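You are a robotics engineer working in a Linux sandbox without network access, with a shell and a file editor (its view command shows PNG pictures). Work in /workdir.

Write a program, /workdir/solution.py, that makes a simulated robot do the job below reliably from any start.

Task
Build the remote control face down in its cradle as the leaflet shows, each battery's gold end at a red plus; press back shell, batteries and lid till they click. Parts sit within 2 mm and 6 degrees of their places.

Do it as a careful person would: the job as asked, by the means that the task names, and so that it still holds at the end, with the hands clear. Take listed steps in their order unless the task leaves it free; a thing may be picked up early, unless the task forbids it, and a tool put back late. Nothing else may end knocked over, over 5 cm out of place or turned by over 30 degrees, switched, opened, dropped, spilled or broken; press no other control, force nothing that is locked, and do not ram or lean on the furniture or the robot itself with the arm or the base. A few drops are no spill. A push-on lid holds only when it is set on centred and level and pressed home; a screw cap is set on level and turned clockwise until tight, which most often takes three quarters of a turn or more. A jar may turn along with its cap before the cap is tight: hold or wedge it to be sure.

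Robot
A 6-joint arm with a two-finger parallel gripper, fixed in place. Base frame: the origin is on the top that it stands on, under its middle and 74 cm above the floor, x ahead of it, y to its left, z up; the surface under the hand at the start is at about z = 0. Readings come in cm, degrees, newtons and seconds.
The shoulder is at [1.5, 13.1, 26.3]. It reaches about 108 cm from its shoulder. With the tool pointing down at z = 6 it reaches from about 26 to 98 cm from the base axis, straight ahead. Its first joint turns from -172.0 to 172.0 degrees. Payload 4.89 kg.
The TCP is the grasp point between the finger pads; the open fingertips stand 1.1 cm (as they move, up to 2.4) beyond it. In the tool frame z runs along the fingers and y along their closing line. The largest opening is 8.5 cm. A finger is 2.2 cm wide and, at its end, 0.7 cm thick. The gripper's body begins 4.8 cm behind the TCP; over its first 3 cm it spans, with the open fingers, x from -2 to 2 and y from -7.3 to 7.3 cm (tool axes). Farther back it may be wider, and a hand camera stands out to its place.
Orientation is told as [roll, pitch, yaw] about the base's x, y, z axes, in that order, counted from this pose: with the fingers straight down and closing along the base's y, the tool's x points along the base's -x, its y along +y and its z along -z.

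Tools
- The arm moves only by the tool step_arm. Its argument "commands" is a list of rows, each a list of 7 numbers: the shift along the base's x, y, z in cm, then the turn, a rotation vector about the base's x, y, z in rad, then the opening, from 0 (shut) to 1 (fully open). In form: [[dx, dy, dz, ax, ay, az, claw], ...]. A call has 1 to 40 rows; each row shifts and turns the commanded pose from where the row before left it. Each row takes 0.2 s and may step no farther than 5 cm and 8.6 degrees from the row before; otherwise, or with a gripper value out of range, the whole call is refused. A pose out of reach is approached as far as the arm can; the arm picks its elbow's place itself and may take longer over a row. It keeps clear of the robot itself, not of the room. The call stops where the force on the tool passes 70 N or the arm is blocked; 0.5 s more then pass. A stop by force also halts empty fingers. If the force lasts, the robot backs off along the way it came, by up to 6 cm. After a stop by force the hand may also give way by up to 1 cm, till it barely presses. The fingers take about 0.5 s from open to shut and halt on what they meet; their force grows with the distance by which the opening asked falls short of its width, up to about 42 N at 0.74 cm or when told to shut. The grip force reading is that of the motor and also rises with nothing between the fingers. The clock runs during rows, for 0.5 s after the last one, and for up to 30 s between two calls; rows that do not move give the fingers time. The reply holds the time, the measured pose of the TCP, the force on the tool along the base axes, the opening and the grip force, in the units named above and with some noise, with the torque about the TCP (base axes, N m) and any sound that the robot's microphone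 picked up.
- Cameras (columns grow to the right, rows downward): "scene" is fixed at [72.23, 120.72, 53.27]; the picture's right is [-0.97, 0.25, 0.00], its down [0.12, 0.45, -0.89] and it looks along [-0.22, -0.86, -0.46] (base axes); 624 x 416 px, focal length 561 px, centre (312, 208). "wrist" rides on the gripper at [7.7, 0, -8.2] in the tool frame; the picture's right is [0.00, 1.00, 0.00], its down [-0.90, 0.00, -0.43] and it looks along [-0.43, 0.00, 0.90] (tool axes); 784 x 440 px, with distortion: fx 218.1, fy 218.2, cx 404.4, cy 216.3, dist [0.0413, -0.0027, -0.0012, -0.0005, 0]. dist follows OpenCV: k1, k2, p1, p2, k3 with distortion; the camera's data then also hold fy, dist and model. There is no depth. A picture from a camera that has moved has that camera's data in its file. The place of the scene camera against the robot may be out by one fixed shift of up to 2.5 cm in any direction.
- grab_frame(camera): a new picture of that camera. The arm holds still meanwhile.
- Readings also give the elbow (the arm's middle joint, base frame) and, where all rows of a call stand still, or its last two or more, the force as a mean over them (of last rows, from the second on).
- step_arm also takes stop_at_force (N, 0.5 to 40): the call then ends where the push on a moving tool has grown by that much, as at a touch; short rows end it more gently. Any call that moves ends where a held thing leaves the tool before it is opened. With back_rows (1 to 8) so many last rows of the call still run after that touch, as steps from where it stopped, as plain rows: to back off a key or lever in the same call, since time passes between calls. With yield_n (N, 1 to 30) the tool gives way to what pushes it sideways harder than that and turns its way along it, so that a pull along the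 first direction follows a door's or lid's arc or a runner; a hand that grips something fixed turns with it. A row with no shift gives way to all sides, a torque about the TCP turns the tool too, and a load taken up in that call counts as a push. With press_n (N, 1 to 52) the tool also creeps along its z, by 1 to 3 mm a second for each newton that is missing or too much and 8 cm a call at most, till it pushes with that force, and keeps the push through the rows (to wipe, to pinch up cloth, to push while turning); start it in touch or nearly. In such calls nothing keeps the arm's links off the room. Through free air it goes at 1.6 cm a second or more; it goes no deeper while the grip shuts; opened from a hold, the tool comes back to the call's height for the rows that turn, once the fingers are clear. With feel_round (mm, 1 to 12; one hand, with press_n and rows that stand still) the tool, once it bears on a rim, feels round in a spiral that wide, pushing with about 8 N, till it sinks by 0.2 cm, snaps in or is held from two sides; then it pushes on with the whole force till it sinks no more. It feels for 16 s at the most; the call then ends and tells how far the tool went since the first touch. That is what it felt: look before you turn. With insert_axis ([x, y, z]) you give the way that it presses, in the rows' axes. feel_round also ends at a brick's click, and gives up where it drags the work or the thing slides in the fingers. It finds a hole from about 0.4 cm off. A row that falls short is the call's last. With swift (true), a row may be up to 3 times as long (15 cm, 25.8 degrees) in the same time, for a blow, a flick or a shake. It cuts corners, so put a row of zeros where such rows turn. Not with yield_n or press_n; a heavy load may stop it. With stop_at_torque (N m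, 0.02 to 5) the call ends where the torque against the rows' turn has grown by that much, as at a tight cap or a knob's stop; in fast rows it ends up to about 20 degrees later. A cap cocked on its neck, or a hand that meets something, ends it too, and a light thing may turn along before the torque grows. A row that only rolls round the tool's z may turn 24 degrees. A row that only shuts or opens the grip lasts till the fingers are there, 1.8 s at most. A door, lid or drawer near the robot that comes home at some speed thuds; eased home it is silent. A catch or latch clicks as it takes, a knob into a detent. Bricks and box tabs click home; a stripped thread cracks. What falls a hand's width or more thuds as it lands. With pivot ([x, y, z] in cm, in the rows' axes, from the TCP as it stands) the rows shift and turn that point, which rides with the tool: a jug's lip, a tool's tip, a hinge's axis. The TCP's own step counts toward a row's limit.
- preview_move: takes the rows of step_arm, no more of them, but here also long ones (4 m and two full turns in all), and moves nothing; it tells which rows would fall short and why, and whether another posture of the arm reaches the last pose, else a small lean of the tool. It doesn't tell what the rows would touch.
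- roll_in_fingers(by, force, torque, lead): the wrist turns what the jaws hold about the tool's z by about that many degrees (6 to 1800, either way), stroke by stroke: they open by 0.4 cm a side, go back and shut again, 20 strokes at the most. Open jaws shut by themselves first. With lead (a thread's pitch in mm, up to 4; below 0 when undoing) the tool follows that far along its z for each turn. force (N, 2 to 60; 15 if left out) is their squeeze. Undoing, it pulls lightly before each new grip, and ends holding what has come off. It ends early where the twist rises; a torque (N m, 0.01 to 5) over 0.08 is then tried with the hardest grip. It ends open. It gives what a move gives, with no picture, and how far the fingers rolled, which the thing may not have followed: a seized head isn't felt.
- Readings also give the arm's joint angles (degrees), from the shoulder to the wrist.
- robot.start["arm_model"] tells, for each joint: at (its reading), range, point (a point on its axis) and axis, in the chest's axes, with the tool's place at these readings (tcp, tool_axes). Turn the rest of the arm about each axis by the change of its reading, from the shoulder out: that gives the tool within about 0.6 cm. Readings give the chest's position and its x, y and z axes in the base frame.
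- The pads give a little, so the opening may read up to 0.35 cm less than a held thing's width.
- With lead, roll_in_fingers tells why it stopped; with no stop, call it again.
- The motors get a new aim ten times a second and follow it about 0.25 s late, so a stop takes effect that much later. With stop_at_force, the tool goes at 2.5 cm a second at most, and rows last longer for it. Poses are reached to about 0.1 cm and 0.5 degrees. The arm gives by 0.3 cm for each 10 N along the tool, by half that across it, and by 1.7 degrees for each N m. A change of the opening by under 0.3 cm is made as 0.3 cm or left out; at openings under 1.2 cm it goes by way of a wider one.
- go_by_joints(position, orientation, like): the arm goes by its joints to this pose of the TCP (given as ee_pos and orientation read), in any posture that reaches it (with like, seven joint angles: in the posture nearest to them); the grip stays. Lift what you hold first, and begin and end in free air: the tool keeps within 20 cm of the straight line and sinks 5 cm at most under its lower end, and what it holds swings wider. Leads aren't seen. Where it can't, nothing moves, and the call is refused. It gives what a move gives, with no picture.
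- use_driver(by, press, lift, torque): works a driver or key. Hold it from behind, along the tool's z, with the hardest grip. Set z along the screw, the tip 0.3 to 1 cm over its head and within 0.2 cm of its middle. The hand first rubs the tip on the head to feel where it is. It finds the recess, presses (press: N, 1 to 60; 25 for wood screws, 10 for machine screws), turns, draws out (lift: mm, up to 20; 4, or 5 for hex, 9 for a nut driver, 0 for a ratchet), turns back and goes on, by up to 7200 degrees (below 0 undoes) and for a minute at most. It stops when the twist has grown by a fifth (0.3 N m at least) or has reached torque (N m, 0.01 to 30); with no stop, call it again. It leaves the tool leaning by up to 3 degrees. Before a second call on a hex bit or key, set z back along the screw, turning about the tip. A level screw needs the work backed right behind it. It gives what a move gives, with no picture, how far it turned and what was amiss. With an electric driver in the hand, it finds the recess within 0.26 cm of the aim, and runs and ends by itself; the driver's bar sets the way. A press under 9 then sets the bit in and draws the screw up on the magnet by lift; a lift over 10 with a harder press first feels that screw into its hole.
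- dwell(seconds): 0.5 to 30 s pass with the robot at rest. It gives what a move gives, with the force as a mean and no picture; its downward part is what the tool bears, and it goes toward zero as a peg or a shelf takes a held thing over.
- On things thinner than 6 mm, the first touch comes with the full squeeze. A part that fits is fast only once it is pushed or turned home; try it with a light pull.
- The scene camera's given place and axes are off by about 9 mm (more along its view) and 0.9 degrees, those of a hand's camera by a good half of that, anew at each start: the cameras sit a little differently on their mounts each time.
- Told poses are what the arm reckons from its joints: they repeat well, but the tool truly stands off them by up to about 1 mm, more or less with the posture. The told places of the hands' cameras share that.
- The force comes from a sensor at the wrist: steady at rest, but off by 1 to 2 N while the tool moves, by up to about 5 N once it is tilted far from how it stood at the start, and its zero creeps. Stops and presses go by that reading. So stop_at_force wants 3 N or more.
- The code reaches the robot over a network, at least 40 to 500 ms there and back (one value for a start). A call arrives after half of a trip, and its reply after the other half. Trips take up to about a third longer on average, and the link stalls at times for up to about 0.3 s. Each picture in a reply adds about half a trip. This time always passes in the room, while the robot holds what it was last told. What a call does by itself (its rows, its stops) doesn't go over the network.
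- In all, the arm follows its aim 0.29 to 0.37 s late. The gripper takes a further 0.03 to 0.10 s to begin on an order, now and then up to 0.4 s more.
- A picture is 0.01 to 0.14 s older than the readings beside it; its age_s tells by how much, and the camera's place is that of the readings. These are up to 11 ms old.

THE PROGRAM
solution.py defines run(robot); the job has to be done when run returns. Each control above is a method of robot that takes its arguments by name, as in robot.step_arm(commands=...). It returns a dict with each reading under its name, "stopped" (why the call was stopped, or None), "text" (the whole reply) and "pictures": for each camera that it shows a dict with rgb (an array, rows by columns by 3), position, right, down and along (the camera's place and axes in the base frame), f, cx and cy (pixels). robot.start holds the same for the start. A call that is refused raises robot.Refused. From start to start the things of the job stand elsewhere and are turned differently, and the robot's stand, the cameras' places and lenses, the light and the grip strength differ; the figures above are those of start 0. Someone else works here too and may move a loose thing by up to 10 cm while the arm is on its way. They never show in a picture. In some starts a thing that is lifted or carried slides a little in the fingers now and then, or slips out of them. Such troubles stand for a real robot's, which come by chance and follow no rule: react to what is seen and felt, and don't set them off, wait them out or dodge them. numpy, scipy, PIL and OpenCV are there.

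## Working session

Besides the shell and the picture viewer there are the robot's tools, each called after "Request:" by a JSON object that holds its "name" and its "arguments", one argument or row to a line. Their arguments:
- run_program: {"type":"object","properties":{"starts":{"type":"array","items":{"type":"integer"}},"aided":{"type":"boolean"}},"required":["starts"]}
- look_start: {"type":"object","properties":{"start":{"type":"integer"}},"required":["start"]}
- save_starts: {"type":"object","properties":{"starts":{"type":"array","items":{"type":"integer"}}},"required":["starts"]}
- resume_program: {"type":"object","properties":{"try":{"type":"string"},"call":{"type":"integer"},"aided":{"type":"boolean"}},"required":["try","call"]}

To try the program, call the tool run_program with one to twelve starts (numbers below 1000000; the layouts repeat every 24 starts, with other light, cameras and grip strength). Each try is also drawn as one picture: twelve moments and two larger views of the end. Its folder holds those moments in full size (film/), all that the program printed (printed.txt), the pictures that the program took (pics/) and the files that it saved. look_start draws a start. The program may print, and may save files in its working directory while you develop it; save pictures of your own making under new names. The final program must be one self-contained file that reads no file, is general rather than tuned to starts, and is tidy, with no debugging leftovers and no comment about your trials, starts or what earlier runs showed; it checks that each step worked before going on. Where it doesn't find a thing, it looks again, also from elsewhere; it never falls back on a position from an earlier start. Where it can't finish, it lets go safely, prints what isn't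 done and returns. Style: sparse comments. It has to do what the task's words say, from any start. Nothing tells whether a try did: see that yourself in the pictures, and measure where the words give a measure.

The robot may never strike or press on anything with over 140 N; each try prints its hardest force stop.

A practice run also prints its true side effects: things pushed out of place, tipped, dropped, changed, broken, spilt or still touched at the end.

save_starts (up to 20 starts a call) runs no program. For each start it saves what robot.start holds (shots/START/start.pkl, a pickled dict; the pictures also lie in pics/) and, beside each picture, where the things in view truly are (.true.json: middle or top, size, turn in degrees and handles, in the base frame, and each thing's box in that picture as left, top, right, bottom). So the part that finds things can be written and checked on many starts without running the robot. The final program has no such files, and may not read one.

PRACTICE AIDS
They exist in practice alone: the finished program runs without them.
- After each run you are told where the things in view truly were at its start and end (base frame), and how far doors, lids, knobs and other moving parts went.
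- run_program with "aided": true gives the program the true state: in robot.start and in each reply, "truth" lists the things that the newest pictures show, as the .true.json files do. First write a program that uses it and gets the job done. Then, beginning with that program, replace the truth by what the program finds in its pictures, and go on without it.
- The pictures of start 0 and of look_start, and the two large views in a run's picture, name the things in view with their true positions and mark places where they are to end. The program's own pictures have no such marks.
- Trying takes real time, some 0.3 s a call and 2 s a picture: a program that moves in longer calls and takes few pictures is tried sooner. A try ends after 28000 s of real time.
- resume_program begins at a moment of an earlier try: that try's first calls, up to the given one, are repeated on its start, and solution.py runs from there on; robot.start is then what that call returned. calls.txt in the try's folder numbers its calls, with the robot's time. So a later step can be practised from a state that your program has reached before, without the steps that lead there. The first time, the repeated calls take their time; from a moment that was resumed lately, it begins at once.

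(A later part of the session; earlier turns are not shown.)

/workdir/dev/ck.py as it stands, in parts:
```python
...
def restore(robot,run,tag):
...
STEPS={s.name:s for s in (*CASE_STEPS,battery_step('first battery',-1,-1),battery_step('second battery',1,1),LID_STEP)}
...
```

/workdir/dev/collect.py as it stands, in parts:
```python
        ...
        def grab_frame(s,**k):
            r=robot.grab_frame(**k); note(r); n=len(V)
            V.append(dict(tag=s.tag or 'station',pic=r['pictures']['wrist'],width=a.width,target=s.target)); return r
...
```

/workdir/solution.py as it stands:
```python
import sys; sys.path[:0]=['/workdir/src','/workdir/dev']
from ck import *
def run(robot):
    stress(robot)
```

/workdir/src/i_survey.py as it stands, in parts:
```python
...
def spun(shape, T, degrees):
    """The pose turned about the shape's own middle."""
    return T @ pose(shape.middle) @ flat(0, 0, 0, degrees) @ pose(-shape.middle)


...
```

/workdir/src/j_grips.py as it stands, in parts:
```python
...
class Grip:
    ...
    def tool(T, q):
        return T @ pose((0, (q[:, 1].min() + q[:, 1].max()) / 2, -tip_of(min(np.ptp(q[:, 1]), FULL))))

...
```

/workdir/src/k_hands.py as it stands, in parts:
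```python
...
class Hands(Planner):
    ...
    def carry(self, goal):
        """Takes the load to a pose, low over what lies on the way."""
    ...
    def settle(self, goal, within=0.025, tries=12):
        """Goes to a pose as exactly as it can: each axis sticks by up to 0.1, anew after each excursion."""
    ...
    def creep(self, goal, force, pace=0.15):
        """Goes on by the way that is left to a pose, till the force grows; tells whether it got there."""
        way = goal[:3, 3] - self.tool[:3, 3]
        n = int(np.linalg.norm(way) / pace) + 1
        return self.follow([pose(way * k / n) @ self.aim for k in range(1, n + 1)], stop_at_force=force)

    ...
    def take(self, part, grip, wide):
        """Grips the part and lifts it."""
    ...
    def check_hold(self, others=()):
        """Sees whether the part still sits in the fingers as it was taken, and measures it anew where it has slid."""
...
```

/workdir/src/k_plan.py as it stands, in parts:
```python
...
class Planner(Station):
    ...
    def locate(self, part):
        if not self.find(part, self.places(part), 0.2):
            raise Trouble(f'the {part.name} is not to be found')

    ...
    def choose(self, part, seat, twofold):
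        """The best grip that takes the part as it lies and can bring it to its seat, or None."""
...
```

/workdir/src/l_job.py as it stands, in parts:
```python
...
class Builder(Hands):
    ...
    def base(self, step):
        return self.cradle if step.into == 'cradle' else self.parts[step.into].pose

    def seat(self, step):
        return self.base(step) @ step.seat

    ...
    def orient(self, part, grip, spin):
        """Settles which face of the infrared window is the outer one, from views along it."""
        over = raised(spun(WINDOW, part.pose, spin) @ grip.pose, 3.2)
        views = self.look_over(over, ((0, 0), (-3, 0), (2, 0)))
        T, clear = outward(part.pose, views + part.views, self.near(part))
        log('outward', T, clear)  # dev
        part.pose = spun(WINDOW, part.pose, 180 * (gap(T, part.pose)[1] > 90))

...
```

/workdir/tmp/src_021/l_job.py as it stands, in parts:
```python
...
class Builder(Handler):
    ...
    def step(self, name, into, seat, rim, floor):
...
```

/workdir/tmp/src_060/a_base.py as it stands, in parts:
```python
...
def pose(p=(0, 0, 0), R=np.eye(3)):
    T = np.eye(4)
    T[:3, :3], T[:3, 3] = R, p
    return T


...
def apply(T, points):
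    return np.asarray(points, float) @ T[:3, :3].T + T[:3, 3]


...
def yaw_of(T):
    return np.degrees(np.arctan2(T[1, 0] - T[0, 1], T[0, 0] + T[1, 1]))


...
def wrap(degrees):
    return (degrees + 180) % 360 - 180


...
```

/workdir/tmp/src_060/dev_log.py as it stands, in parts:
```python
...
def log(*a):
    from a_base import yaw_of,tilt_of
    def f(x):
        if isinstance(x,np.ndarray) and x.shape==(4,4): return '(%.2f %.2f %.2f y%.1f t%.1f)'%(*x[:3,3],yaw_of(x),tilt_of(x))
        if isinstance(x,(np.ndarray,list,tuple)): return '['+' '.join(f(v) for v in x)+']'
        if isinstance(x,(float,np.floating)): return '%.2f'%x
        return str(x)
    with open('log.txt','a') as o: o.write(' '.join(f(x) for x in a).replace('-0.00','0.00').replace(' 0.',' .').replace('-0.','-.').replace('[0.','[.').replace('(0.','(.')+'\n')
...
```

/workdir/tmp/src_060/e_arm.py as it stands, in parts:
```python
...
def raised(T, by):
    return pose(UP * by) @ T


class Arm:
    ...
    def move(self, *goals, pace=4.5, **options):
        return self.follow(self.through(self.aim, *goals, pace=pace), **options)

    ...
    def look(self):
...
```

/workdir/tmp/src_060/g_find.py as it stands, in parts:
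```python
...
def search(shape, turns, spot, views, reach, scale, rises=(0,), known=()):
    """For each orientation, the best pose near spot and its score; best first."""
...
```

```bash
cd /workdir; W=650 dev/S; dev/A
```

```text
144(L0) [display_frame] INJECT .90; T: has slipped out; shift; [power_key] shift; [circuit_board] review display True; review rocker True; review power key True; review key mat True; review infrared window True; stuck .21; [first_battery] coax (.02 .20 .00 y0.3 t0.0) -.10; [second_battery] INJECT .54; T: has slipped out; [battery_lid] INJECT .75; T: has slipped out; near .88 (50.66 26.23 .28 y0.0 t180.0); shift; T: is not held; shift; SLID .37 [.01 -2.90 -.01] [-.06 .01 -.07]; END;
145(L1) [display_frame] INJECT .90; T: has slipped out; near .36 (52.70 -23.20 1.58 y0.0 t180.0); shift; [display] SLID .54 [.00 -.24 .01] [.01 .00 .19]; [power_key] INJECT .44; T: has slipped out; near .80 (52.31 -5.84 1.00 y0.0 t180.0); [key_mat] shift; T: has slipped out; INJECT .01; T: has slipped out; [infrared_window] SLID .04 [.00 4.81 -.02] [-.02 .00 -.20]; [circuit_board] review display True; review rocker True; review power key True; review key mat True; review infrared window True; [battery_lid] T: has slipped out; END;
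146(L2) [display_frame] INJECT .30; T: has slipped out; [rocker] shift; [back_shell] INJECT .24; T: has slipped out; [first_battery] INJECT .48; T: has slipped out; [second_battery] shift; [battery_lid] END;
147(L3) [front_shell] shift; T: has slipped out; shift; T: has slipped out; shift; T: has slipped out; [display] INJECT .90; T: has slipped out; shift; T: has slipped out; shift; [infrared_window] stuck .45; [circuit_board] review display True; review rocker True; review power key True; review key mat True; review infrared window True; [back_shell] INJECT .16; T: has slipped out; stuck .22; [first_battery] INJECT .98; T: has slipped out; coax (-.03 .17 .00 y0.3 t0.0) -.18; [battery_lid] END;
148(L4) [power_key] shift; [key_mat] INJECT .07; T: has slipped out; [infrared_window] stuck .42; [circuit_board] stuck .29; stuck .24; [back_shell] INJECT .41; T: has slipped out; stuck .42; coax (.09 .03 .00 y-.0 t0.0) -.02; [first_battery] INJECT .90; T: has slipped out; [second_battery] coax (.06 .13 .00 y0.3 t0.0) -.14; [battery_lid] coax (.05 -.05 .00 y2.9 t0.0) -.07; END;
149(L5) [front_shell] stuck .47; coax (-.21 .05 .00 y-1.4 t0.0) -.16; [key_mat] INJECT .52; T: has slipped out; [infrared_window] INJECT .29; T: has slipped out; shift; [back_shell] coax (-.05 .04 .00 y-.2 t0.1) -.01; [first_battery] INJECT .92; T: has slipped out; shift; T: has slipped out; shift; T: is not held; shift; T: is not held; shift NONE; TROUBLE there is no way to grip the ; shift; near .29 (32.90 32.27 .20 y-137.5 t0.0); resurvey; shift; near .27 (36.42 43.53 .60 y-137.5 t0.0); resurvey; shift; [second_battery] resurvey; near .35 (51.73 26.55 3.00 y44.4 t0.0); shift; T: is not held; shift; resurvey; near .36 (51.85 26.42 3.00 y44.4 t0.0);
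150(L6) [display] INJECT .09; T: has slipped out; [power_key] INJECT .90; T: has slipped out; shift; T:fingers do not get round the ; shift; resurvey; shift; [circuit_board] review display True; review rocker True; review power key True; review key mat True; review infrared window True; [back_shell] INJECT .90; T: has slipped out; shift; stuck .54; [first_battery] stuck .20; [battery_lid] END;
151(L7) [display] INJECT .04; T: has slipped out; T: is not held; T: is not held; T: is not held; near .67 (65.82 38.40 1.22 y-142.4 t12.0); shift; T: has slipped out; shift; [key_mat] INJECT .97; T: has slipped out; [infrared_window] shift; [circuit_board] review display True; review rocker True; review power key True; review key mat True; review infrared window True; [back_shell] stuck .24; [battery_lid] INJECT .42; T: has slipped out; END;
152(L8) [infrared_window] shift; T: has slipped out; shift; [circuit_board] INJECT .79; T: has slipped out; [first_battery] shift; INJECT .49; T: has slipped out; [battery_lid] INJECT .88; T: has slipped out; END;
154(L10) [front_shell] INJECT .21; T: has slipped out; [rocker] T: has moved; near .56 (68.37 20.01 1.00 y0.0 t180.0); INJECT .34; T: has slipped out; shift; [back_shell] INJECT .07; T: has slipped out; [first_battery] shift; [second_battery] travel 1.96; [battery_lid] END;
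155(L11) [display_frame] T: has slipped out; [rocker] shift; shift; [key_mat] INJECT .33; T: has slipped out; shift; [circuit_board] INJECT .01; T: has slipped out; [second_battery] shift; INJECT .66; T: has slipped out; near .32 (53.34 26.83 3.00 y44.4 t0.0); resurvey; [battery_lid] coax (.09 .14 .00 y-.0 t0.0) -.02; END;
156(L12) [display_frame] INJECT .90; T: has slipped out; shift; [rocker] travel 1.64; [power_key] shift; INJECT .31; T: has slipped out; near .77 (49.14 33.66 1.00 y0.0 t180.0); [key_mat] shift; [infrared_window] INJECT .90; T: has slipped out; [circuit_board] review display True; review rocker True; review power key True; review key mat True; review infrared window True; stuck .22; [back_shell] stuck .27; [first_battery] shift; [battery_lid] END;
148 11 ['frame 0 -.1 z2.2 y0 t1', 'display 0 -.1 z2.2 y-1 t1', 'rocker .1 0 z1.9 y179 t1', 'key 0 0 z1.9 y-180 t1', 'mat 0 -.3 z1.6 y0 t1', 'window 0 -.1 z2.6 y0 t1', 'board .1 0 z2.9 y0 t1', 'shell 0 0 z3.1 y0 t1']
149 11 ['lid 20.5 16.4 z1.7 y12 t0', 'bat .7 .1 z3.2 y-1']
```

```bash
cd /workdir; dev/L 073_start148 | sed -n '/checkpoint key_mat/,/checkpoint first/p' | cut -c1-150; cat dev/peek.py
```

```text
== checkpoint key_mat call 293
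inspect key mat .80 (43.76 35.21 -.09 y-121.0 t0.2) # 18
take key mat .79 (43.76 35.22 -.09 y-120.9 t0.0) .01 .11
ground .04
at grip [.00 -.03 .03] None
gripped 5.61 5.60 9.40 [1.10 .40 -.80]
!INJECT .07
lost (45.20 33.80 2.65 y-122.4 t0.0)
!TROUBLE the key mat has slipped out
inspect key mat .69 (43.93 35.15 -.10 y-119.7 t0.3) # 19
take key mat .77 (43.93 35.16 -.10 y-119.8 t0.0) .01 .07
ground .05
at grip [.05 .00 .01] None
gripped 5.61 5.60 10.20 [.70 .50 -.50]
hold .29 [.00 .00 -.09] [.04 .03 .00] 5.61 10.10 # 20
put (-.01 .00 .89 y-.0 t0.1) [.90 .10 -.40]
sighted .57 (.00 .01 .00 y0.2 t0.0) # 21
touch .01
== checkpoint infrared_window call 352
inspect infrared window .74 (35.92 16.94 -.01 y-83.1 t1.4) # 22
outward (35.91 16.94 -.01 y-83.0 t1.0) .09
take infrared window .79 (35.89 16.92 .00 y-82.9 t0.0) .02 .38
at grip [-.08 .01 -.01] None
gripped .81 .78 28.10 [.50 .20 -.40]
hold -.11 [.00 .00 .08] [-.06 .04 .00] .81 28.30 # 23
!stuck .42
[-.18 -.09 -.01] stopped in row 2: it sank and bears agai
put (.17 -.04 .04 y0.8 t0.8) [1.80 1.60 -.30]
sighted .63 (.15 -.04 .00 y0.3 t0.0) # 24
touch .03
== checkpoint circuit_board call 398
inspect circuit board .85 (53.53 8.93 1.54 y-138.2 t0.2) # 25
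take circuit board .72 (53.55 8.96 1.54 y-138.1 t0.0) .03 .10
at grip [.01 .01 -.01] None
gripped 1.20 1.18 18.00 [.40 .70 -.60]
hold .42 [.00 .00 .04] [.00 .00 .00] 1.20 17.60 # 26
!stuck .29
hold .40 [.00 .00 .33] [.00 .00 .00] 1.20 17.90 # 27
!stuck .24
hold .41 [.00 .00 .30] [-.01 .00 .00] 1.20 18.00 # 28
put (-.03 .00 .11 y0.0 t0.0) [.50 .60 .30]
sighted .72 (-.03 -.06 .00 y-.0 t0.0) # 29
sighted .62 (.10 .01 .00 y-.8 t0.0) # 30
== checkpoint back_shell call 449
inspect back shell .88 (86.95 46.74 .01 y-88.8 t0.3) # 31
take back shell .84 (86.97 46.73 -.01 y-88.9 t0.0) .02 .09
at grip [-.08 -.01 .04] None
gripped 5.49 5.48 20.00 [.60 .70 -.60]
!INJECT .41
lost (74.56 34.62 3.18 y-108.2 t0.6)
!TROUBLE the back shell has slipped out
inspect back shell .88 (78.32 37.84 .87 y-103.7 t10.1) # 32
take back shell .90 (78.32 37.85 .86 y-103.7 t10.1) .01 .04
at grip [-.03 .04 -.04] None
gripped 5.49 5.48 20.50 [-.10 .80 -1.00]
hold .65 [-.01 .01 -.10] [.03 .02 .00] 5.49 20.80 # 33
!stuck .42
[-.09 -.07 -.20] stopped in row 2: it sank and bears agai
put (.10 .03 .32 y0.4 t0.3) [.30 1.70 .30]
sighted .73 (.08 -.02 .00 y0.2 t0.0) # 34
touch .28
touch .27
inspect back shell .69 (59.39 19.74 2.41 y-135.1 t0.9) # 35
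touch -.16
!coax (.09 .03 .00 y-.0 t0.0) -.02
sighted .73 (.08 .00 .00 y-.2 t0.0) # 36
touch .25
heard snap
press 32 .09 [-8.40 2.30 29.00]
touch .16
plus [[-.40 -.01] [.00 -.44]]
== checkpoint first_battery call 545
import numpy as np
def run(robot):
    r=robot.start; print('at',r.get('ee_pos'),r.get('ft_force'),r.get('width'))
    out=robot.grab_frame(camera='wrist')
    print(' | '.join('%s %s t%s'%(t['name'].split()[-1],t['centre'],t['tilt']) for t in out['truth'] if t['name'] in('front shell','key mat','circuit board','infrared window','display')))
```

```bash
cd /workdir; dev/L 073_start149 | sed -n '/checkpoint back_shell/,$p' | grep -v -E '^(at grip|ground|hold)' | cut -c1-190 | head -90
```

```text
== checkpoint back_shell call 522
inspect back shell .87 (87.72 43.76 -.05 y-91.3 t0.4) # 33
take back shell .82 (87.71 43.75 -.06 y-91.4 t0.0) .02 .04
gripped 5.51 5.48 20.70 [.00 -.60 .20]
put (-.04 .05 .31 y-.3 t0.6) [.10 -1.00 1.00]
sighted .65 (-.06 .04 .00 y-.1 t0.1) # 35
touch .28
touch .12
inspect back shell .63 (55.87 23.47 2.28 y-135.3 t0.2) # 36
touch -.28
!coax (-.05 .04 .00 y-.2 t0.1) -.01
sighted .75 (.00 .03 .00 y-.1 t0.1) # 37
touch .12
press 32 .02 [-7.50 -2.70 30.10]
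heard snap
press 44 -.09 [-12.80 -4.20 44.30]
plus [[-.35 -.01] [-.01 -.39]]
== checkpoint first_battery call 588
inspect first battery .69 (38.97 10.58 1.26 y126.4 t19.2) # 38
take first battery .69 (38.99 10.59 1.26 y126.1 t0.0) .02 .31
gripped 1.00 1.02 25.40 [.30 -.70 .20]
!INJECT .92
lost (53.14 27.14 5.98 y45.0 t0.1)
!TROUBLE the first battery has slipped out
inspect first battery .73 (52.35 26.01 3.52 y42.6 t10.1) # 39
shift 3.53 [(52.76 25.58 6.15 y-18.4 t180.0) (37.08 44.36 3.25 y50.1 t175.0) (36.84 44.07 .58 y140.1 t0.7)]
take first battery .72 (52.35 25.99 3.52 y43.1 t5.7) .02 .43
gripped .00 .72 31.10 [-.40 -.70 2.80]
lost (52.40 26.03 3.82 y43.1 t5.6)
!TROUBLE the first battery has slipped out
inspect first battery .69 (52.31 26.02 3.47 y43.1 t24.3) # 40
inspect first battery .68 (52.33 26.01 3.41 y43.3 t55.5) # 41
shift 5.04 [(52.99 26.54 5.97 y-80.5 t180.0) (37.40 44.62 3.15 y0.0 t180.0) (36.85 44.01 .56 y50.5 t0.0)]
take first battery .77 (52.39 26.00 3.38 y43.2 t0.0) .04 .73
gripped 4.00 4.22 .20 [-.50 .40 1.70]
gripped 3.59 4.22 .30 [.00 -.30 3.20]
gripped 3.00 4.22 .00 [-.30 -1.10 3.70]
gripped 3.00 4.22 .10 [.20 -1.10 3.70]
!TROUBLE the first battery is not held
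inspect first battery .65 (52.24 26.05 3.44 y43.2 t47.5) # 42
inspect first battery .59 (52.26 26.08 3.11 y45.4 t30.2) # 43
shift 9.04 [(52.13 26.86 5.96 y134.0 t171.0) (36.26 43.38 3.46 y50.1 t175.0) (36.84 44.07 .64 y140.6 t9.3)]
take first battery .75 (52.31 26.03 3.23 y43.0 t5.5) .14 9.15
gripped .24 .57 .00 [.20 -.90 2.40]
!TROUBLE the first battery is not held
inspect first battery .61 (52.20 26.04 3.41 y44.5 t71.4) # 44
inspect first battery .57 (52.26 26.08 3.09 y44.8 t21.6) # 45
drag inf None
shift inf None
!TROUBLE there is no way to grip the first battery
inspect first battery .62 (52.21 26.03 3.47 y45.7 t80.0) # 46
inspect first battery .54 (52.20 26.09 3.28 y46.7 t26.2) # 47
drag inf None
shift 4.58 [(50.87 27.44 6.32 y-45.0 t165.0) (35.29 42.25 3.22 y50.1 t175.0) (36.84 44.07 .56 y139.6 t0.1)]
take first battery .66 (52.20 25.97 3.39 y45.1 t60.0) .17 60.59
gripped .49 .73 .00 [1.20 -.90 -.50]
gripped .00 .73 31.70 [1.00 -1.20 -.50]
inspect first battery -.10 (32.87 48.02 .51 y60.6 t0.0) # 48
!near .29 (32.90 32.27 .20 y-137.5 t0.0)
inspect first battery .34 (32.59 31.58 .51 y-127.2 t0.0) # 49
inspect first battery .38 (32.67 31.65 .45 y-130.5 t12.0) # 50
stock [[filter .76] [battery l .97] [first bat .35] [second ba .39]]
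inspect first battery .31 (32.56 31.54 .51 y-127.5 t0.0) # 51
inspect first battery .36 (32.65 31.64 .51 y-130.7 t0.0) # 52
inspect second battery .37 (32.64 31.66 .51 y-130.3 t0.0) # 53
shift 8.33 [(32.38 31.15 2.62 y-168.7 t180.0) (36.41 43.62 2.74 y0.0 t180.0) (36.78 44.07 .56 y-140.3 t0.0)]
take second battery .39 (32.70 31.63 .44 y-130.0 t0.0) .05 .35
gripped 4.51 4.42 18.30 [.30 -1.00 -.70]
inspect first battery -.49 (31.35 30.24 1.71 y51.9 t10.8) # 54
!near .27 (36.42 43.53 .60 y-137.5 t0.0)
inspect first battery .34 (36.70 43.93 .51 y-139.4 t0.0) # 55
inspect first battery .34 (36.71 43.92 .51 y-140.0 t0.0) # 56
stock [[filter .75] [battery l .98] [first bat .45] [second ba .42]]
inspect first battery .37 (36.72 43.93 .51 y-140.1 t0.0) # 57
inspect first battery .36 (36.72 43.93 .51 y-140.3 t0.0) # 58
inspect first battery -.31 (52.41 24.24 2.11 y-137.5 t0.0) # 59
inspect second battery .38 (36.71 43.96 .51 y-140.4 t0.0) # 60
drag inf None
shift 9.10 [(38.68 41.60 2.81 y-50.0 t135.0) (39.04 33.24 2.94 y40.4 t135.0) (36.72 31.28 .56 y-49.9 t0.0)]
take first battery .29 (36.79 43.92 .43 y-141.7 t0.0) .06 1.38
gripped 1.00 .98 23.50 [2.10 .50 -1.70]
inspect first battery .68 (36.99 31.55 .51 y-50.5 t0.0) # 61
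inspect first battery .66 (36.98 31.55 .51 y-50.5 t0.0) # 62
take first battery .72 (37.00 31.56 .44 y-50.1 t0.0) .02 .41
gripped 1.00 1.02 26.30 [.60 -1.00 -.10]
put (.00 -.04 1.37 y-.1 t0.1) [.60 -1.10 -.10]
sighted .54 (.00 .19 .00 y1.1 t0.0) # 64
touch .46
heard snap
press 32 -.07 [-2.20 .30 29.40]
```

```bash
cd /workdir; ls runs/073_start148/pics | tail -3; awk '$1>=372 && $1<=500' runs/073_start148/texts.txt | sed 's/\["joints.*//; s/\[.taken.*//' | cut -c1-75 | awk '{printf "%s%s", ($2=="grab_frame")? $1"G " : ($3=="")? $1" " : "\n"$0"\n", ""}'; cp dev/peek.py solution.py
```

```text
797_wrist.png
799_wrist.json
799_wrist.png
372G 373 374 375 376 377 378 379 380G 381 382 
383 step_arm stopped in row 6: the force on the tool changed by as much as 

384 step_arm the tool went since the first touch: [-0.18, -0.09, -0.01] | s
385 386 387 388 389 390G 391 392G 393 394G 395 396 
397 step_arm stopped in row 10: the force on the tool changed by as much as
398 399 400G 401 402G 403 404G 405 406G 407 408G 409 410G 411 412G 413 414 415 416 417 418 419G 420 421 422 423 424 
425 step_arm stopped in row 6: the force on the tool changed by as much as 
426 427G 428 429 430 431G 432 433 434 435 436 437 438 439G 440 441G 442 443G 444 445G 446 447G 448 449G 450 451G 452 453G 454 455G 456 457G 458 459G 460 461 462 463 464 465 466 467 468 469 470G 471 472G 473 474G 475 476G 477 478G 479 480G 481 482G 483 484 485 486 487 488 489 490G 491 492 493 494 495 496 497 
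498 step_arm stopped in row 7: the force on the tool changed by as much as 

499 step_arm the tool went since the first touch: [-0.09, -0.07, -0.2] | st
500 
```

Request:
{"name": "resume_program", "arguments": {
  "try": "073_start148",
  "call": 398,
  "aided": true
}}

```text
start 148: the program ran to its end; ended at 771 s after 1 calls; force stops 0; side effects: none; picture: runs/074_start148/film.png
truly, at the start (base frame, cm): front shell middle [47.6, 42.9, 1.1], turned 127.0 degrees; display frame middle [78.8, 31.5, 1.7], turned -138.0 degrees; display middle [73.5, 36.8, 1.7], turned -133.0 degrees; key mat middle [43.7, 35.2, 0.4], turned -121.0 degrees; temperature rocker middle [67.1, 24.2, 1.2], turned 33.0 degrees; power key middle [68.3, 43.7, 0.8], turned -105.0 degrees; infrared window middle [35.8, 17.0, 0.6], turned -83.0 degrees; circuit board middle [53.5, 9.0, 2.1], turned -138.0 degrees; back shell middle [86.9, 46.8, 0.8], turned -89.0 degrees; black battery middle [38.6, 23.2, 0.5], turned 82.0 degrees; black battery middle [31.1, 25.8, 0.5], turned 171.0 degrees; battery lid middle [48.1, -0.1, 1.7], turned -136.0 degrees; parts board middle [71.2, 31.7, 0.8], turned -135.0 degrees; parts board middle [47.7, 7.6, 0.8], turned -136.0 degrees
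truly, at the end (base frame, cm): front shell middle [59.3, 19.9, 2.2], turned -135.0 degrees; display frame middle [62.9, 16.3, 2.0], turned -136.0 degrees; display middle [62.9, 16.4, 2.1], turned -136.0 degrees; key mat middle [59.3, 19.9, 1.8], turned -135.0 degrees; temperature rocker middle [61.2, 20.4, 1.8], turned 45.0 degrees; power key middle [59.5, 17.2, 1.8], turned 44.0 degrees; infrared window middle [64.7, 14.4, 2.4], turned -134.0 degrees; circuit board middle [53.5, 9.0, 2.1], turned -138.0 degrees; back shell middle [86.9, 46.8, 0.8], turned -89.0 degrees; black battery middle [38.6, 23.2, 0.5], turned 82.0 degrees; black battery middle [31.1, 25.8, 0.5], turned 171.0 degrees; battery lid middle [48.1, -0.1, 1.7], turned -136.0 degrees; remote control leaflet middle [84.4, 6.7, 13.3], turned -120.0 degrees; parts board middle [47.7, 7.6, 0.8], turned -136.0 degrees; parts board middle [71.2, 31.8, 0.8], turned -135.0 degrees; clogged filter middle [32.8, -5.2, 0.8], turned -45.0 degrees
at [65.06, 14.16, 8.85] [0.4, 0.6, -1.4] 0.0
shell [59.3, 19.9, 2.2] t0 | display [62.9, 16.4, 2.1] t0 | mat [59.3, 19.9, 1.8] t0 | window [64.7, 14.4, 2.4] t0 | board [53.5, 9.0, 2.1] t0
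```

Request:
{"name": "resume_program", "arguments": {
  "try": "073_start148",
  "call": 447,
  "aided": true
}}

```text
start 148: the program ran to its end; ended at 854 s after 1 calls; force stops 0; side effects: none; picture: runs/075_start148/film.png
truly, at the start (base frame, cm): front shell middle [47.6, 42.9, 1.1], turned 127.0 degrees; display frame middle [78.8, 31.5, 1.7], turned -138.0 degrees; display middle [73.5, 36.8, 1.7], turned -133.0 degrees; key mat middle [43.7, 35.2, 0.4], turned -121.0 degrees; temperature rocker middle [67.1, 24.2, 1.2], turned 33.0 degrees; power key middle [68.3, 43.7, 0.8], turned -105.0 degrees; infrared window middle [35.8, 17.0, 0.6], turned -83.0 degrees; circuit board middle [53.5, 9.0, 2.1], turned -138.0 degrees; back shell middle [86.9, 46.8, 0.8], turned -89.0 degrees; black battery middle [38.6, 23.2, 0.5], turned 82.0 degrees; black battery middle [31.1, 25.8, 0.5], turned 171.0 degrees; battery lid middle [48.1, -0.1, 1.7], turned -136.0 degrees; parts board middle [71.2, 31.7, 0.8], turned -135.0 degrees; parts board middle [47.7, 7.6, 0.8], turned -136.0 degrees
truly, at the end (base frame, cm): front shell middle [59.3, 19.9, 2.3], turned -135.0 degrees; key mat middle [59.1, 20.1, 1.6], turned -135.0 degrees; power key middle [59.4, 17.2, 1.9], turned 44.0 degrees; infrared window middle [64.7, 14.4, 2.6], turned -135.0 degrees; circuit board middle [60.6, 18.6, 2.9], turned -135.0 degrees; back shell middle [86.9, 46.8, 0.8], turned -89.0 degrees; black battery middle [38.6, 23.2, 0.5], turned 82.0 degrees; black battery middle [31.1, 25.8, 0.5], turned 171.0 degrees; battery lid middle [48.1, -0.1, 1.7], turned -136.0 degrees; parts board middle [47.7, 7.6, 0.8], turned -136.0 degrees; remote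 control leaflet middle [84.4, 6.7, 13.3], turned -120.0 degrees; parts board middle [71.2, 31.8, 0.8], turned -135.0 degrees; clogged filter middle [32.8, -5.2, 0.8], turned -45.0 degrees
at [64.45, 9.93, 8.06] [1.1, 1.0, -0.8] 8.52
shell [59.3, 19.9, 2.3] t1 | display [62.8, 16.4, 2.2] t1 | mat [59.1, 20.1, 1.6] t1 | window [64.7, 14.4, 2.6] t1 | board [60.6, 18.6, 2.9] t1
```

```bash
cd /workdir; cat > dev/peek.py <<'E'
import numpy as np
def run(robot):
    r=robot.start; print('at',r.get('ee_pos'),r.get('ft_force'),r.get('width'))
    out=robot.grab_frame(camera='wrist'); T={t['name']:t for t in out['truth']}
    T.update({t['name']:t for t in robot.grab_frame(camera='scene')['truth']})
    print(' | '.join('%s %s t%s'%(t['name'].split()[-1],t['centre'],t['tilt']) for t in T.values() if t['name'] in('front shell','key mat','circuit board','infrared window','display')))
E
cp dev/peek.py solution.py; sed -n '423,438p' runs/073_start148/calls.txt | tr '\n' ';'
```

```text
423 818.9 s step_arm;424 820.7 s step_arm;425 822.9 s step_arm;426 824.8 s step_arm;427 825.1 s grab_frame;428 827.1 s step_arm;429 829.3 s step_arm;430 831.2 s step_arm;431 831.5 s grab_frame;432 833.5 s step_arm;433 835.7 s step_arm;434 837.2 s step_arm;435 839.0 s step_arm;436 840.5 s step_arm;437 842.1 s step_arm;438 844.5 s step_arm;
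```

Request:
{"name": "resume_program", "arguments": {
  "try": "073_start148",
  "call": 431,
  "aided": true
}}

```text
start 148: the program ran to its end; ended at 832 s after 2 calls; force stops 0; side effects: rc pcb is still touched; picture: runs/076_start148/film.png
truly, at the start (base frame, cm): front shell middle [47.6, 42.9, 1.1], turned 127.0 degrees; display frame middle [78.8, 31.5, 1.7], turned -138.0 degrees; display middle [73.5, 36.8, 1.7], turned -133.0 degrees; key mat middle [43.7, 35.2, 0.4], turned -121.0 degrees; temperature rocker middle [67.1, 24.2, 1.2], turned 33.0 degrees; power key middle [68.3, 43.7, 0.8], turned -105.0 degrees; infrared window middle [35.8, 17.0, 0.6], turned -83.0 degrees; circuit board middle [53.5, 9.0, 2.1], turned -138.0 degrees; back shell middle [86.9, 46.8, 0.8], turned -89.0 degrees; black battery middle [38.6, 23.2, 0.5], turned 82.0 degrees; black battery middle [31.1, 25.8, 0.5], turned 171.0 degrees; battery lid middle [48.1, -0.1, 1.7], turned -136.0 degrees; parts board middle [71.2, 31.7, 0.8], turned -135.0 degrees; parts board middle [47.7, 7.6, 0.8], turned -136.0 degrees
truly, at the end (base frame, cm): front shell middle [59.3, 19.8, 2.2], turned -135.0 degrees; display frame middle [62.9, 16.3, 2.0], turned -136.0 degrees; display middle [62.9, 16.3, 2.1], turned -136.0 degrees; key mat middle [59.4, 19.8, 1.8], turned -135.0 degrees; power key middle [59.3, 17.3, 2.1], turned 46.0 degrees; infrared window middle [64.7, 14.3, 2.4], turned -135.0 degrees; circuit board middle [60.7, 18.6, 5.7], turned -140.0 degrees; back shell middle [86.9, 46.8, 0.8], turned -89.0 degrees; black battery middle [38.6, 23.2, 0.5], turned 82.0 degrees; black battery middle [31.1, 25.8, 0.5], turned 171.0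 degrees; battery lid middle [48.1, -0.1, 1.7], turned -136.0 degrees; parts board middle [71.2, 31.8, 0.8], turned -135.0 degrees; parts board middle [47.7, 7.6, 0.8], turned -136.0 degrees; remote control leaflet middle [84.4, 6.7, 13.3], turned -120.0 degrees; clogged filter middle [32.8, -5.2, 0.8], turned -45.0 degrees
at [60.36, 18.95, 8.01] [0.2, 0.8, -0.7] 1.2
shell [59.3, 19.8, 2.2] t0 | display [62.9, 16.3, 2.1] t0 | mat [59.4, 19.8, 1.8] t0 | window [64.7, 14.3, 2.4] t0 | board [60.7, 18.6, 5.7] t1
```

```bash
cd /workdir; cat > solution.py <<'E'
import sys; sys.path[:0]=['/workdir/src','/workdir/dev']
from ck import *
def state(b):
    b.look(); T={t['name']:t for t in b.robot.truth}; F=b.parts['front shell'].pose; out=[]
    for n,w,z in (('front shell',(0,0),2.2),('key mat',(0,0),1.8),('power key',(1.767,1.941),1.8),('temperature rocker',(-1.767,.963),1.8),('infrared window',(0,7.715),2.4),('display',(0,5),2.1)):
        if n in T:
            d=apply(inv(F),T[n]['centre'])[:2]-w
            if np.abs(d).max()>.17 or abs(T[n]['centre'][2]-z)>.05 or T[n]['tilt']>0: out.append('%s %.2f %.2f z%.1f t%d'%(n,*d,T[n]['centre'][2],T[n]['tilt']))
    if 'circuit board' in T: out.append('yaw %d t%d'%(wrap(T['circuit board']['yaw']-yaw_of(b.tool@b.hold)),T['circuit board']['tilt']))
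    return ' | '.join(out)
def run(robot):
    b=restore(robot,'073_start148','circuit_board'); step=STEPS['circuit board']; part=b.parts['circuit board']; part.shifts=0
    b.locate(part); grip,spin,wide=b.choose(part,b.seat(step),False); b.take(part,grip,wide)
    def tool_at(z,x=0,y=0): return b.base(step)@pose((x,y,0))@raised(step.seat,z-step.seat[2,3])@inv(b.hold)
    b.carry(tool_at(3.05)); b.check_hold(); log(state(b))
    R=b.seat(step)[:3,:3]
    for x,y in [(0,0),(0,-.06),(0,-.12),(0,.06),(0,.12),(.08,0),(-.08,0),(.08,-.06),(-.08,-.06),(0,-.18),(0,.18),(.14,-.04),(-.14,-.04)]*2:
        b.settle(tool_at(1.4,x,y))
        ok=b.creep(raised(b.tool,tool_at(.75)[2,3]-b.tool[2,3]),6)
        P=inv(b.seat(step))@b.tool@b.hold; f=np.array(b.reply['ft_force'])@R; t=np.array(b.reply['torque'])@R
        b.move(raised(b.aim,2.2),pace=.7)
        log(np.array([x,y]),P,ok,f,t[:2],state(b))
E
```

```text
(no output)
```

Request:
{"name": "resume_program", "arguments": {
  "try": "073_start148",
  "call": 398,
  "aided": true
}}

```text
start 148: the program ran to its end; ended at 1057 s after 171 calls; force stops 0; side effects: rc pcb is still touched; picture: runs/077_start148/film.png
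truly, at the start (base frame, cm): front shell middle [47.6, 42.9, 1.1], turned 127.0 degrees; display frame middle [78.8, 31.5, 1.7], turned -138.0 degrees; display middle [73.5, 36.8, 1.7], turned -133.0 degrees; key mat middle [43.7, 35.2, 0.4], turned -121.0 degrees; temperature rocker middle [67.1, 24.2, 1.2], turned 33.0 degrees; power key middle [68.3, 43.7, 0.8], turned -105.0 degrees; infrared window middle [35.8, 17.0, 0.6], turned -83.0 degrees; circuit board middle [53.5, 9.0, 2.1], turned -138.0 degrees; back shell middle [86.9, 46.8, 0.8], turned -89.0 degrees; black battery middle [38.6, 23.2, 0.5], turned 82.0 degrees; black battery middle [31.1, 25.8, 0.5], turned 171.0 degrees; battery lid middle [48.1, -0.1, 1.7], turned -136.0 degrees; parts board middle [71.2, 31.7, 0.8], turned -135.0 degrees; parts board middle [47.7, 7.6, 0.8], turned -136.0 degrees
truly, at the end (base frame, cm): front shell middle [59.3, 19.9, 2.2], turned -135.0 degrees; display frame middle [62.9, 16.4, 2.0], turned -135.0 degrees; display middle [62.9, 16.4, 2.1], turned -136.0 degrees; key mat middle [59.4, 19.9, 1.8], turned -135.0 degrees; infrared window middle [64.8, 14.5, 2.4], turned -135.0 degrees; circuit board middle [60.7, 18.7, 5.0], turned -134.0 degrees; back shell middle [86.9, 46.8, 0.8], turned -89.0 degrees; black battery middle [38.6, 23.2, 0.5], turned 82.0 degrees; black battery middle [31.1, 25.8, 0.5], turned 171.0 degrees; battery lid middle [48.1, -0.1, 1.7], turned -136.0 degrees; parts board middle [71.2, 31.8, 0.8], turned -135.0 degrees; parts board middle [47.7, 7.6, 0.8], turned -136.0 degrees; remote control leaflet middle [84.4, 6.7, 13.3], turned -120.0 degrees; clogged filter middle [32.8, -5.2, 0.8], turned -45.0 degrees
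```

```bash
cd /workdir; dev/L 077 | cut -c1-200
```

```text
inspect circuit board .86 (53.55 8.95 1.54 y-138.2 t0.2) # 1
take circuit board .72 (53.55 8.95 1.54 y-138.1 t0.0) .00 .05
at grip [.03 .05 .02] None
gripped 1.20 1.18 17.70 [.40 .60 -.60]
hold .41 [.00 .00 -.14] [.02 .02 .00] 1.20 17.50 # 2
yaw 0 t0
[0 0] (-.02 -.01 .08 y-.0 t0.1) True [-1.06 .21 -.90] [-.06 -.16] yaw 0 t0
[.00 -.06] (-.02 -.03 .13 y-.0 t0.4) True [-.78 -.35 -.90] [.01 -.10] yaw 0 t0
[.00 -.12] (-.01 -.12 .09 y0.5 t0.1) True [-1.27 -.28 -.90] [.03 -.17] yaw 0 t0
[.00 .06] (.00 .02 .34 y-.0 t0.1) True [.07 -1.06 4.60] [-.07 -.14] yaw 0 t4
[.00 .12] (-.04 .08 .57 y-.0 t0.1) False [-.78 -.35 .10] [-.04 -.15] yaw 0 t2
[.08 .00] (.07 -.01 .06 y-.0 t0.3) True [-.85 .00 .10] [-.07 -.13] yaw 0 t0
[-.08 .00] (-.09 .01 .16 y-.0 t0.2) True [-.57 -.28 .00] [.04 -.14] yaw 0 t1
[.08 -.06] (.07 -.06 .12 y-.1 t0.2) True [-1.06 -.21 -.30] [.02 -.13] yaw 0 t1
[-.08 -.06] (-.12 -.06 .10 y0.4 t0.5) True [-.78 .21 .10] [-.04 -.11] yaw 0 t1
[.00 -.18] (.00 -.11 .20 y-.1 t0.2) True [-.92 .50 .00] [.09 -.11] display .04 -.18 z2.1 t0 | yaw 0 t1
[.00 .18] (-.07 .17 .67 y-.0 t0.4) False [-.71 -.14 .10] [.03 -.10] display .04 -.18 z2.1 t0 | yaw 0 t1
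[.14 -.04] (.13 -.02 .34 y-.0 t0.3) True [.14 -.99 4.50] [-.04 -.11] yaw 0 t4
[-.14 -.04] (-.13 .01 .35 y-.0 t0.3) True [.07 -.64 5.00] [-.06 -.11] yaw 0 t3
[0 0] (.04 .00 .13 y-.0 t0.5) True [-.78 -.35 -.30] [.04 -.11] yaw 0 t1
[.00 -.06] (.01 -.03 .11 y-.0 t0.4) True [-.78 -.35 -.60] [.04 -.09] yaw 0 t1
[.00 -.12] (-.05 -.12 .21 y0.1 t0.2) True [-.07 -.07 2.80] [-.02 -.18] yaw 0 t2
[.00 .06] (-.03 .02 .35 y-.0 t0.2) False [-1.06 -.07 .60] [-.04 -.12] yaw 0 t4
[.00 .12] (.02 .04 .52 y-.0 t0.2) False [-.64 -1.34 -1.10] [-.08 -.06] yaw 0 t3
[.08 .00] (.05 .03 .36 y0.4 t0.1) False [-.78 -.35 .30] [.01 -.11] yaw 0 t4
[-.08 .00] (-.06 .00 .03 y-.0 t0.0) True [-.92 -.21 -.50] [-.03 -.13] yaw 0 t0
[.08 -.06] (.09 -.05 .06 y-.0 t0.0) True [-.85 .00 -.40] [-.01 -.11] yaw 0 t0
[-.08 -.06] (-.07 -.07 .11 y-.0 t0.0) True [-1.06 -.21 -.70] [.02 -.15] yaw 0 t0
[.00 -.18] (-.03 -.12 .11 y-.0 t0.0) True [-.78 .35 -.70] [-.04 -.10] yaw 0 t0
[.00 .18] (-.03 .15 .64 y0.5 t0.1) False [-1.13 -.14 .10] [.03 -.11] yaw 0 t1
[.14 -.04] (.14 .00 .30 y-.0 t0.0) False [-.71 .00 .20] [.01 -.08] yaw 1 t3
[-.14 -.04] (-.13 -.03 .09 y-.0 t0.1) True [.57 -.57 .50] [.08 -.13] yaw 1 t1
```

```bash
cd /workdir; cat > dev/mapit.py <<'E'
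from ck import *
def mapit(robot,run,name,offsets,top,end,force=4):
    b=restore(robot,run,name.replace(' ','_')); step=STEPS[name]; part=b.parts[name]
    b.locate(part); grip,spin,wide=b.choose(part,b.seat(step),part.twofold)
    if part.shape is WINDOW:
        b.orient(part,grip,spin); grip,spin,wide=b.choose(part,b.seat(step),False)
    part.pose=spun(part.shape,part.pose,spin); b.take(part,grip,wide)
    def tool_at(z,x=0,y=0): return b.base(step)@pose((x,y,0))@raised(step.seat,z-step.seat[2,3])@inv(b.hold)
    b.carry(tool_at(step.rim+1.8)); b.check_hold(); out=[]
    for x,y in offsets:
        b.settle(tool_at(top,x,y))
        ok=b.creep(raised(b.tool,tool_at(end)[2,3]-b.tool[2,3]),force)
        P=inv(b.seat(step))@b.tool@b.hold
        b.move(raised(b.aim,1.2),pace=.5)
        log('map',P[:3,3],ok)
E
cat > solution.py <<'E'
import sys; sys.path[:0]=['/workdir/src','/workdir/dev']
from mapit import *
def run(robot):
    mapit(robot,'073_start148','infrared window',[(0,0),(0,.05),(0,-.05),(0,.1),(0,-.1),(0,.15),(0,-.15),(.06,0),(-.06,0),(.12,0),(-.12,0),(.06,.05),(-.06,.05),(.06,-.05),(-.06,-.05),(0,.2),(0,.02),(0,-.02),(0,.08)],1.09,.3)
E
```

```text
(no output)
```

Request:
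{"name": "resume_program", "arguments": {
  "try": "073_start148",
  "call": 352,
  "aided": true
}}

```text
start 148: the program ran to its end; ended at 898 s after 118 calls; force stops 0; side effects: rc window is still touched; picture: runs/078_start148/film.png
truly, at the start (base frame, cm): front shell middle [47.6, 42.9, 1.1], turned 127.0 degrees; display frame middle [78.8, 31.5, 1.7], turned -138.0 degrees; display middle [73.5, 36.8, 1.7], turned -133.0 degrees; key mat middle [43.7, 35.2, 0.4], turned -121.0 degrees; temperature rocker middle [67.1, 24.2, 1.2], turned 33.0 degrees; power key middle [68.3, 43.7, 0.8], turned -105.0 degrees; infrared window middle [35.8, 17.0, 0.6], turned -83.0 degrees; circuit board middle [53.5, 9.0, 2.1], turned -138.0 degrees; back shell middle [86.9, 46.8, 0.8], turned -89.0 degrees; black battery middle [38.6, 23.2, 0.5], turned 82.0 degrees; black battery middle [31.1, 25.8, 0.5], turned 171.0 degrees; battery lid middle [48.1, -0.1, 1.7], turned -136.0 degrees; parts board middle [71.2, 31.7, 0.8], turned -135.0 degrees; parts board middle [47.7, 7.6, 0.8], turned -136.0 degrees
truly, at the end (base frame, cm): front shell middle [59.4, 19.8, 2.2], turned -135.0 degrees; display frame middle [62.9, 16.4, 2.0], turned -135.0 degrees; display middle [62.9, 16.4, 2.1], turned -135.0 degrees; key mat middle [59.4, 19.8, 1.8], turned -135.0 degrees; temperature rocker middle [61.3, 20.4, 1.8], turned 46.0 degrees; power key middle [59.5, 17.2, 1.8], turned 45.0 degrees; infrared window middle [64.9, 14.4, 4.2], turned -135.0 degrees; circuit board middle [53.5, 9.0, 2.1], turned -138.0 degrees; back shell middle [86.9, 46.8, 0.8], turned -89.0 degrees; black battery middle [38.6, 23.2, 0.5], turned 82.0 degrees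; black battery middle [31.1, 25.8, 0.5], turned 171.0 degrees; battery lid middle [48.1, -0.1, 1.7], turned -136.0 degrees; parts board middle [47.7, 7.6, 0.8], turned -136.0 degrees; parts board middle [71.2, 31.8, 0.8], turned -135.0 degrees; remote control leaflet middle [84.4, 6.7, 13.3], turned -120.0 degrees; clogged filter middle [32.8, -5.2, 0.8], turned -45.0 degrees
```

```bash
cd /workdir; dev/L 078 | grep -E 'map|hold' | cut -c1-100 | paste - - -; python3 - <<'E'
import glob,re
for name in ('infrared_window','circuit_board'):
  print(name); out=[]
  for r in sorted(glob.glob('runs/0[5-7]*/log.txt')):
    L=open(r).read().split('== checkpoint ')
    for s in L:
        if s.startswith(name):
            st=re.findall(r'!stuck (\S+)',s); m=re.search(r'\nput \((\S+) (\S+) (\S+)',s); g=re.search(r'sighted \S+ \((\S+) (\S+)',s)
            if m and g and (st or float(m[3])>.2): out.append(f'{r[5:8]}:{r.split("start")[1][:-8]} {st} put {m.groups()} seen {g.groups()}')
  print('\n'.join(out))
E
```

```text
hold -.10 [.00 .00 -.79] [-.01 -.03 .00] .81 28.10 # 2	map [.01 -.02 .15] True	map [-.04 .04 .65] False
map [.00 -.02 .08] True	map [-.01 .08 .56] False	map [-.03 -.04 .28] False
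map [-.01 .19 .68] False	map [-.02 -.14 .09] True	map [.05 -.07 .11] True
map [-.06 .00 .62] False	map [.09 .00 .09] True	map [-.10 .03 .69] False
map [.01 .03 .12] True	map [-.10 .05 .69] False	map [.06 -.02 .06] True
map [-.03 -.05 .12] True	map [-.02 .21 .67] False	map [-.04 .03 .11] True
map [-.03 .03 .13] True	map [-.03 .11 .69] False	
infrared_window
059:94 ['.26'] put ('-.01', '.03', '.05') seen ('-.06', '.01')
060:92 ['.54'] put ('.12', '.01', '.06') seen ('.12', '-.02')
069:133 ['.43'] put ('.11', '.01', '.01') seen ('.13', '-.01')
073:145 [] put ('-.01', '.00', '.35') seen ('-.04', '-.02')
073:147 ['.45'] put ('.00', '.02', '-.02') seen ('-.04', '.01')
073:148 ['.42'] put ('.17', '-.04', '.04') seen ('.15', '-.04')
circuit_board
053:78 ['.36'] put ('-.01', '-.01', '.03') seen ('.00', '.02')
069:136 ['.20'] put ('-.01', '.02', '.08') seen ('.00', '.03')
073:144 ['.21'] put ('.04', '-.02', '.18') seen ('.00', '.02')
073:148 ['.29', '.24'] put ('-.03', '.00', '.11') seen ('-.03', '-.06')
073:156 ['.22'] put ('.00', '.01', '.13') seen ('.01', '-.02')
```

```bash
cd /workdir; sed -n 46,138p src/i_survey.py; dev/L 073_start149 | sed -n '/checkpoint second_battery/,$p' | grep -v -E '^(at grip|ground|hold)' | cut -c1-150 | head -40
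```

```text
        *(Part(f'{n} battery', BATTERY, 0.45, 0.9, tips=[(a, 0) for a in (-35, -18, 18, 35)]) for n in ('first', 'second')))}


def best_views(views, point, radius, count):
    """The views that show a place most clearly."""
    points = point + np.c_[np.vstack([disc(radius, n=6), (0, 0)]), np.zeros(7)]

    def merit(view):
        u, v = view.project(points)
        h, w = view.rgb.shape[:2]
        shown = np.mean((u > 3) & (u < w - 4) & (v > 3) & (v < h - 4) & view.clear_of_hand(points))
        offset = view.lens[:3, 3] - point
        return shown ** 3 * offset[2] / (offset @ offset)

    ranked = sorted(views, key=merit, reverse=True)[:count]
    return [v for v in ranked if merit(v) > 0.4 * merit(ranked[0])]


def sight(part, views, cradle, hints, known):
    """Scores and rough poses for a part from views far off, best first."""
    places = [(p, 0) for p in spots(part.shape, views, part.height, part.girth, 4, 32, known)
              if (np.abs(apply(inv(cradle), p)[:2] - (-3, -8)) < (50, 34)).all()][:6]
    found = []
    for spot, bonus in places + [(hint, 0.15) for hint in hints]:
        shown = best_views(views, spot, part.radius, 3)
        if shown:
            turns = part.turns(part.tips[:1] if part.radius < 2.5 else ())
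            score, T = search(part.shape, turns, spot, shown, 1.2 + 0.7 * part.radius,
                              np.clip(30 / part.radius, 4, 8), np.arange(0.3, 2.4, 0.45) - spot[2], known)[0]
            found.append((score + bonus, T))
    return sorted(found, key=lambda f: -f[0])


def likeness(shape, T, views, known):
    """How well the views bear a pose out: about 0 for nothing there, 0.4 to 0.9 for the real thing."""
    middle, half = apply(T, shape.middle), np.linalg.norm(shape.high - shape.middle) + 1.5
    return np.mean([Plan(v, middle, half, 12, known).seek(shape).match(T, 0)[0, 0] for v in views])


def unexplained(shape, poses, views, others):
    """For each of some rival poses, how much of the pictures it leaves unexplained."""
    points = np.vstack([apply(T, shape.corners) for T in poses])
    rests = np.zeros(len(poses))
    for view in views:
        patch = Patch(view, points, 2 if np.ptp(points, axis=0).max() < 8 else 1, 6)
        for i, T in enumerate(poses):
            rest = patch.image - blur(patch.colours(patch.draw([(shape, T), *others])[0]), patch.sigma)
            rests[i] += np.log1p(total(rest * rest)[patch.inner] / 60).mean()
    return rests / len(views)


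def around(bodies, spot, radius):
    return [(s, T) for s, T in bodies
            if np.linalg.norm(apply(T, s.middle) - spot) < radius + np.linalg.norm(s.high - s.middle)]


def spun(shape, T, degrees):
    """The pose turned about the shape's own middle."""
    return T @ pose(shape.middle) @ flat(0, 0, 0, degrees) @ pose(-shape.middle)


def pin_down(part, spot, views, known, reach=1.5):
    """Score and exact pose of a part that lies near a spot, from close views."""
    shape, small = part.shape, part.radius < 3.1
    found = [T for _, T in search(shape, part.turns(part.tips), spot, views, reach, np.clip(36 / part.radius, 4, 12),
                                  np.arange(-0.9, 1.3, 0.3), known)]
    level = next(T for T in found if tilt_of(T) < 1)
    rough = [level, spun(shape, level, 90)] if small else [level]
    for T in found:
        if len(rough) < (6 if small else 3) and all(gap(spun(shape, T, a), Q)[1] > (28 if small else 10) for Q in rough
                                                    for a in ((0, 180) if part.twofold else (0,))):
            rough.append(T)
    others = around(known, apply(level, shape.middle), part.radius + 2)
    zooms = (0.3, 0.6, 1) if part.radius > 5 else (0.6, 1.2, 2)
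    poses = [refine(shape, T, views, others, zooms) for T in rough]
    relief = Relief([b for b in others if b[0] in (CRADLE, *TRAYS)], apply(level, shape.middle))
    if shape is BATTERY:  # its glinting end can tilt a free fit
        resting = raised(level, -relief.clearance(apply(level, shape.points()), 0))
        poses.append(refine(shape, resting, views, others, zooms, LEVEL))
    sunk = [np.percentile(relief.under(q, 0) - q[:, 2], 90) for q in (apply(T, shape.points()) for T in poses)]
    scores = np.array([likeness(shape, T, views, known) - 0.07 * (tilt_of(T) > 150) for T in poses])
    scores -= np.clip(np.array(sunk) - 0.3, 0, 0.3)
    rests = unexplained(shape, poses, views, others)
    best = np.argmax(scores - 3 * rests / rests.min())
    part.rivals = list(zip(scores, rests, poses))  # dev
    return scores[best], poses[best]


def outward(T, views, others):
    """The window's tabs sit nearer to its outer face: its pose with that face the right way round, and how clearly."""
    poses = [refine(WINDOW, spun(WINDOW, T, a), views, others, (2, 3)) for a in (0, 180)]
    rests = unexplained(WINDOW, poses, views, others)
    return poses[rests.argmin()], rests.max() / rests.min() - 1
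== checkpoint second_battery call 929
inspect second battery -.44 (36.05 45.28 1.23 y-55.4 t47.6) # 65
stock [[filter .76] [battery l .98] [second ba .19]]
inspect second battery -.31 (52.25 24.23 2.11 y-137.5 t0.0) # 66
inspect second battery -.30 (52.08 24.28 2.11 y-137.5 t0.0) # 67
inspect second battery -.36 (33.38 47.31 .51 y56.0 t0.0) # 68
!near .35 (51.73 26.55 3.00 y44.4 t0.0)
inspect second battery .65 (52.17 26.01 3.47 y44.7 t34.8) # 69
shift 2.88 [(52.63 26.42 5.97 y123.7 t180.0) (37.27 44.45 3.06 y0.0 t180.0) (36.85 44.01 .56 y50.0 t0.0)]
take second battery .68 (52.20 25.98 3.47 y45.1 t0.0) .05 .25
gripped 3.92 4.22 .20 [.70 -.60 .00]
gripped 3.67 4.22 1.80 [1.90 -1.90 .50]
gripped 3.27 4.22 .70 [.50 -1.20 2.20]
gripped 2.89 4.22 .10 [.60 -1.10 2.40]
!TROUBLE the second battery is not held
inspect second battery .59 (52.27 26.02 3.60 y44.9 t10.6) # 70
inspect second battery .46 (52.17 25.92 3.50 y52.3 t105.1) # 71
shift 4.09 [(52.58 25.49 6.15 y0.0 t180.0) (37.08 44.36 3.30 y50.1 t175.0) (36.84 44.07 .60 y140.3 t1.2)]
take second battery .49 (52.11 25.87 3.52 y51.5 t86.5) .08 86.71
gripped .35 .72 .20 [.10 -.90 .40]
gripped .00 .72 33.00 [.60 -1.00 .00]
inspect second battery -.11 (32.89 48.06 .51 y85.1 t0.0) # 72
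stock [[filter .75] [battery l .98] [second ba .16]]
inspect second battery .19 (52.82 25.75 2.40 y44.4 t10.5) # 73
inspect second battery -.13 (52.89 26.81 2.18 y-125.5 t35.4) # 74
inspect second battery -.23 (29.98 50.72 .51 y-44.8 t0.0) # 75
inspect second battery .09 (52.88 25.60 2.12 y46.5 t97.9) # 76
!near .36 (51.85 26.42 3.00 y44.4 t0.0)
inspect second battery .60 (52.24 26.10 3.55 y44.4 t5.5) # 77
inspect second battery .56 (52.30 26.02 3.55 y44.2 t60.3) # 78
shift 2.31 [(52.19 25.86 5.97 y-128.7 t180.0) (36.74 43.82 2.98 y0.0 t180.0) (36.85 44.01 .56 y49.8 t0.0)]
take second battery .40 (52.66 26.28 3.55 y44.0 t0.0) .43 .70
!TROUBLE the second battery has moved
inspect second battery .62 (52.33 26.06 3.52 y43.9 t3.3) # 79
inspect second battery .57 (52.33 26.02 3.56 y43.9 t40.0) # 80
shift 2.90 [(51.93 25.56 5.97 y-153.4 t180.0) (37.14 44.57 2.99 y0.0 t180.0) (36.77 44.07 .56 y-130.4 t0.0)]
take second battery .63 (52.36 26.00 3.54 y44.3 t0.0) .03 .16
gripped 3.92 4.22 .40 [.40 -.40 .40]
gripped 3.65 4.22 .30 [.20 -1.00 .90]
gripped 3.27 4.22 .90 [1.00 -1.60 2.80]
```

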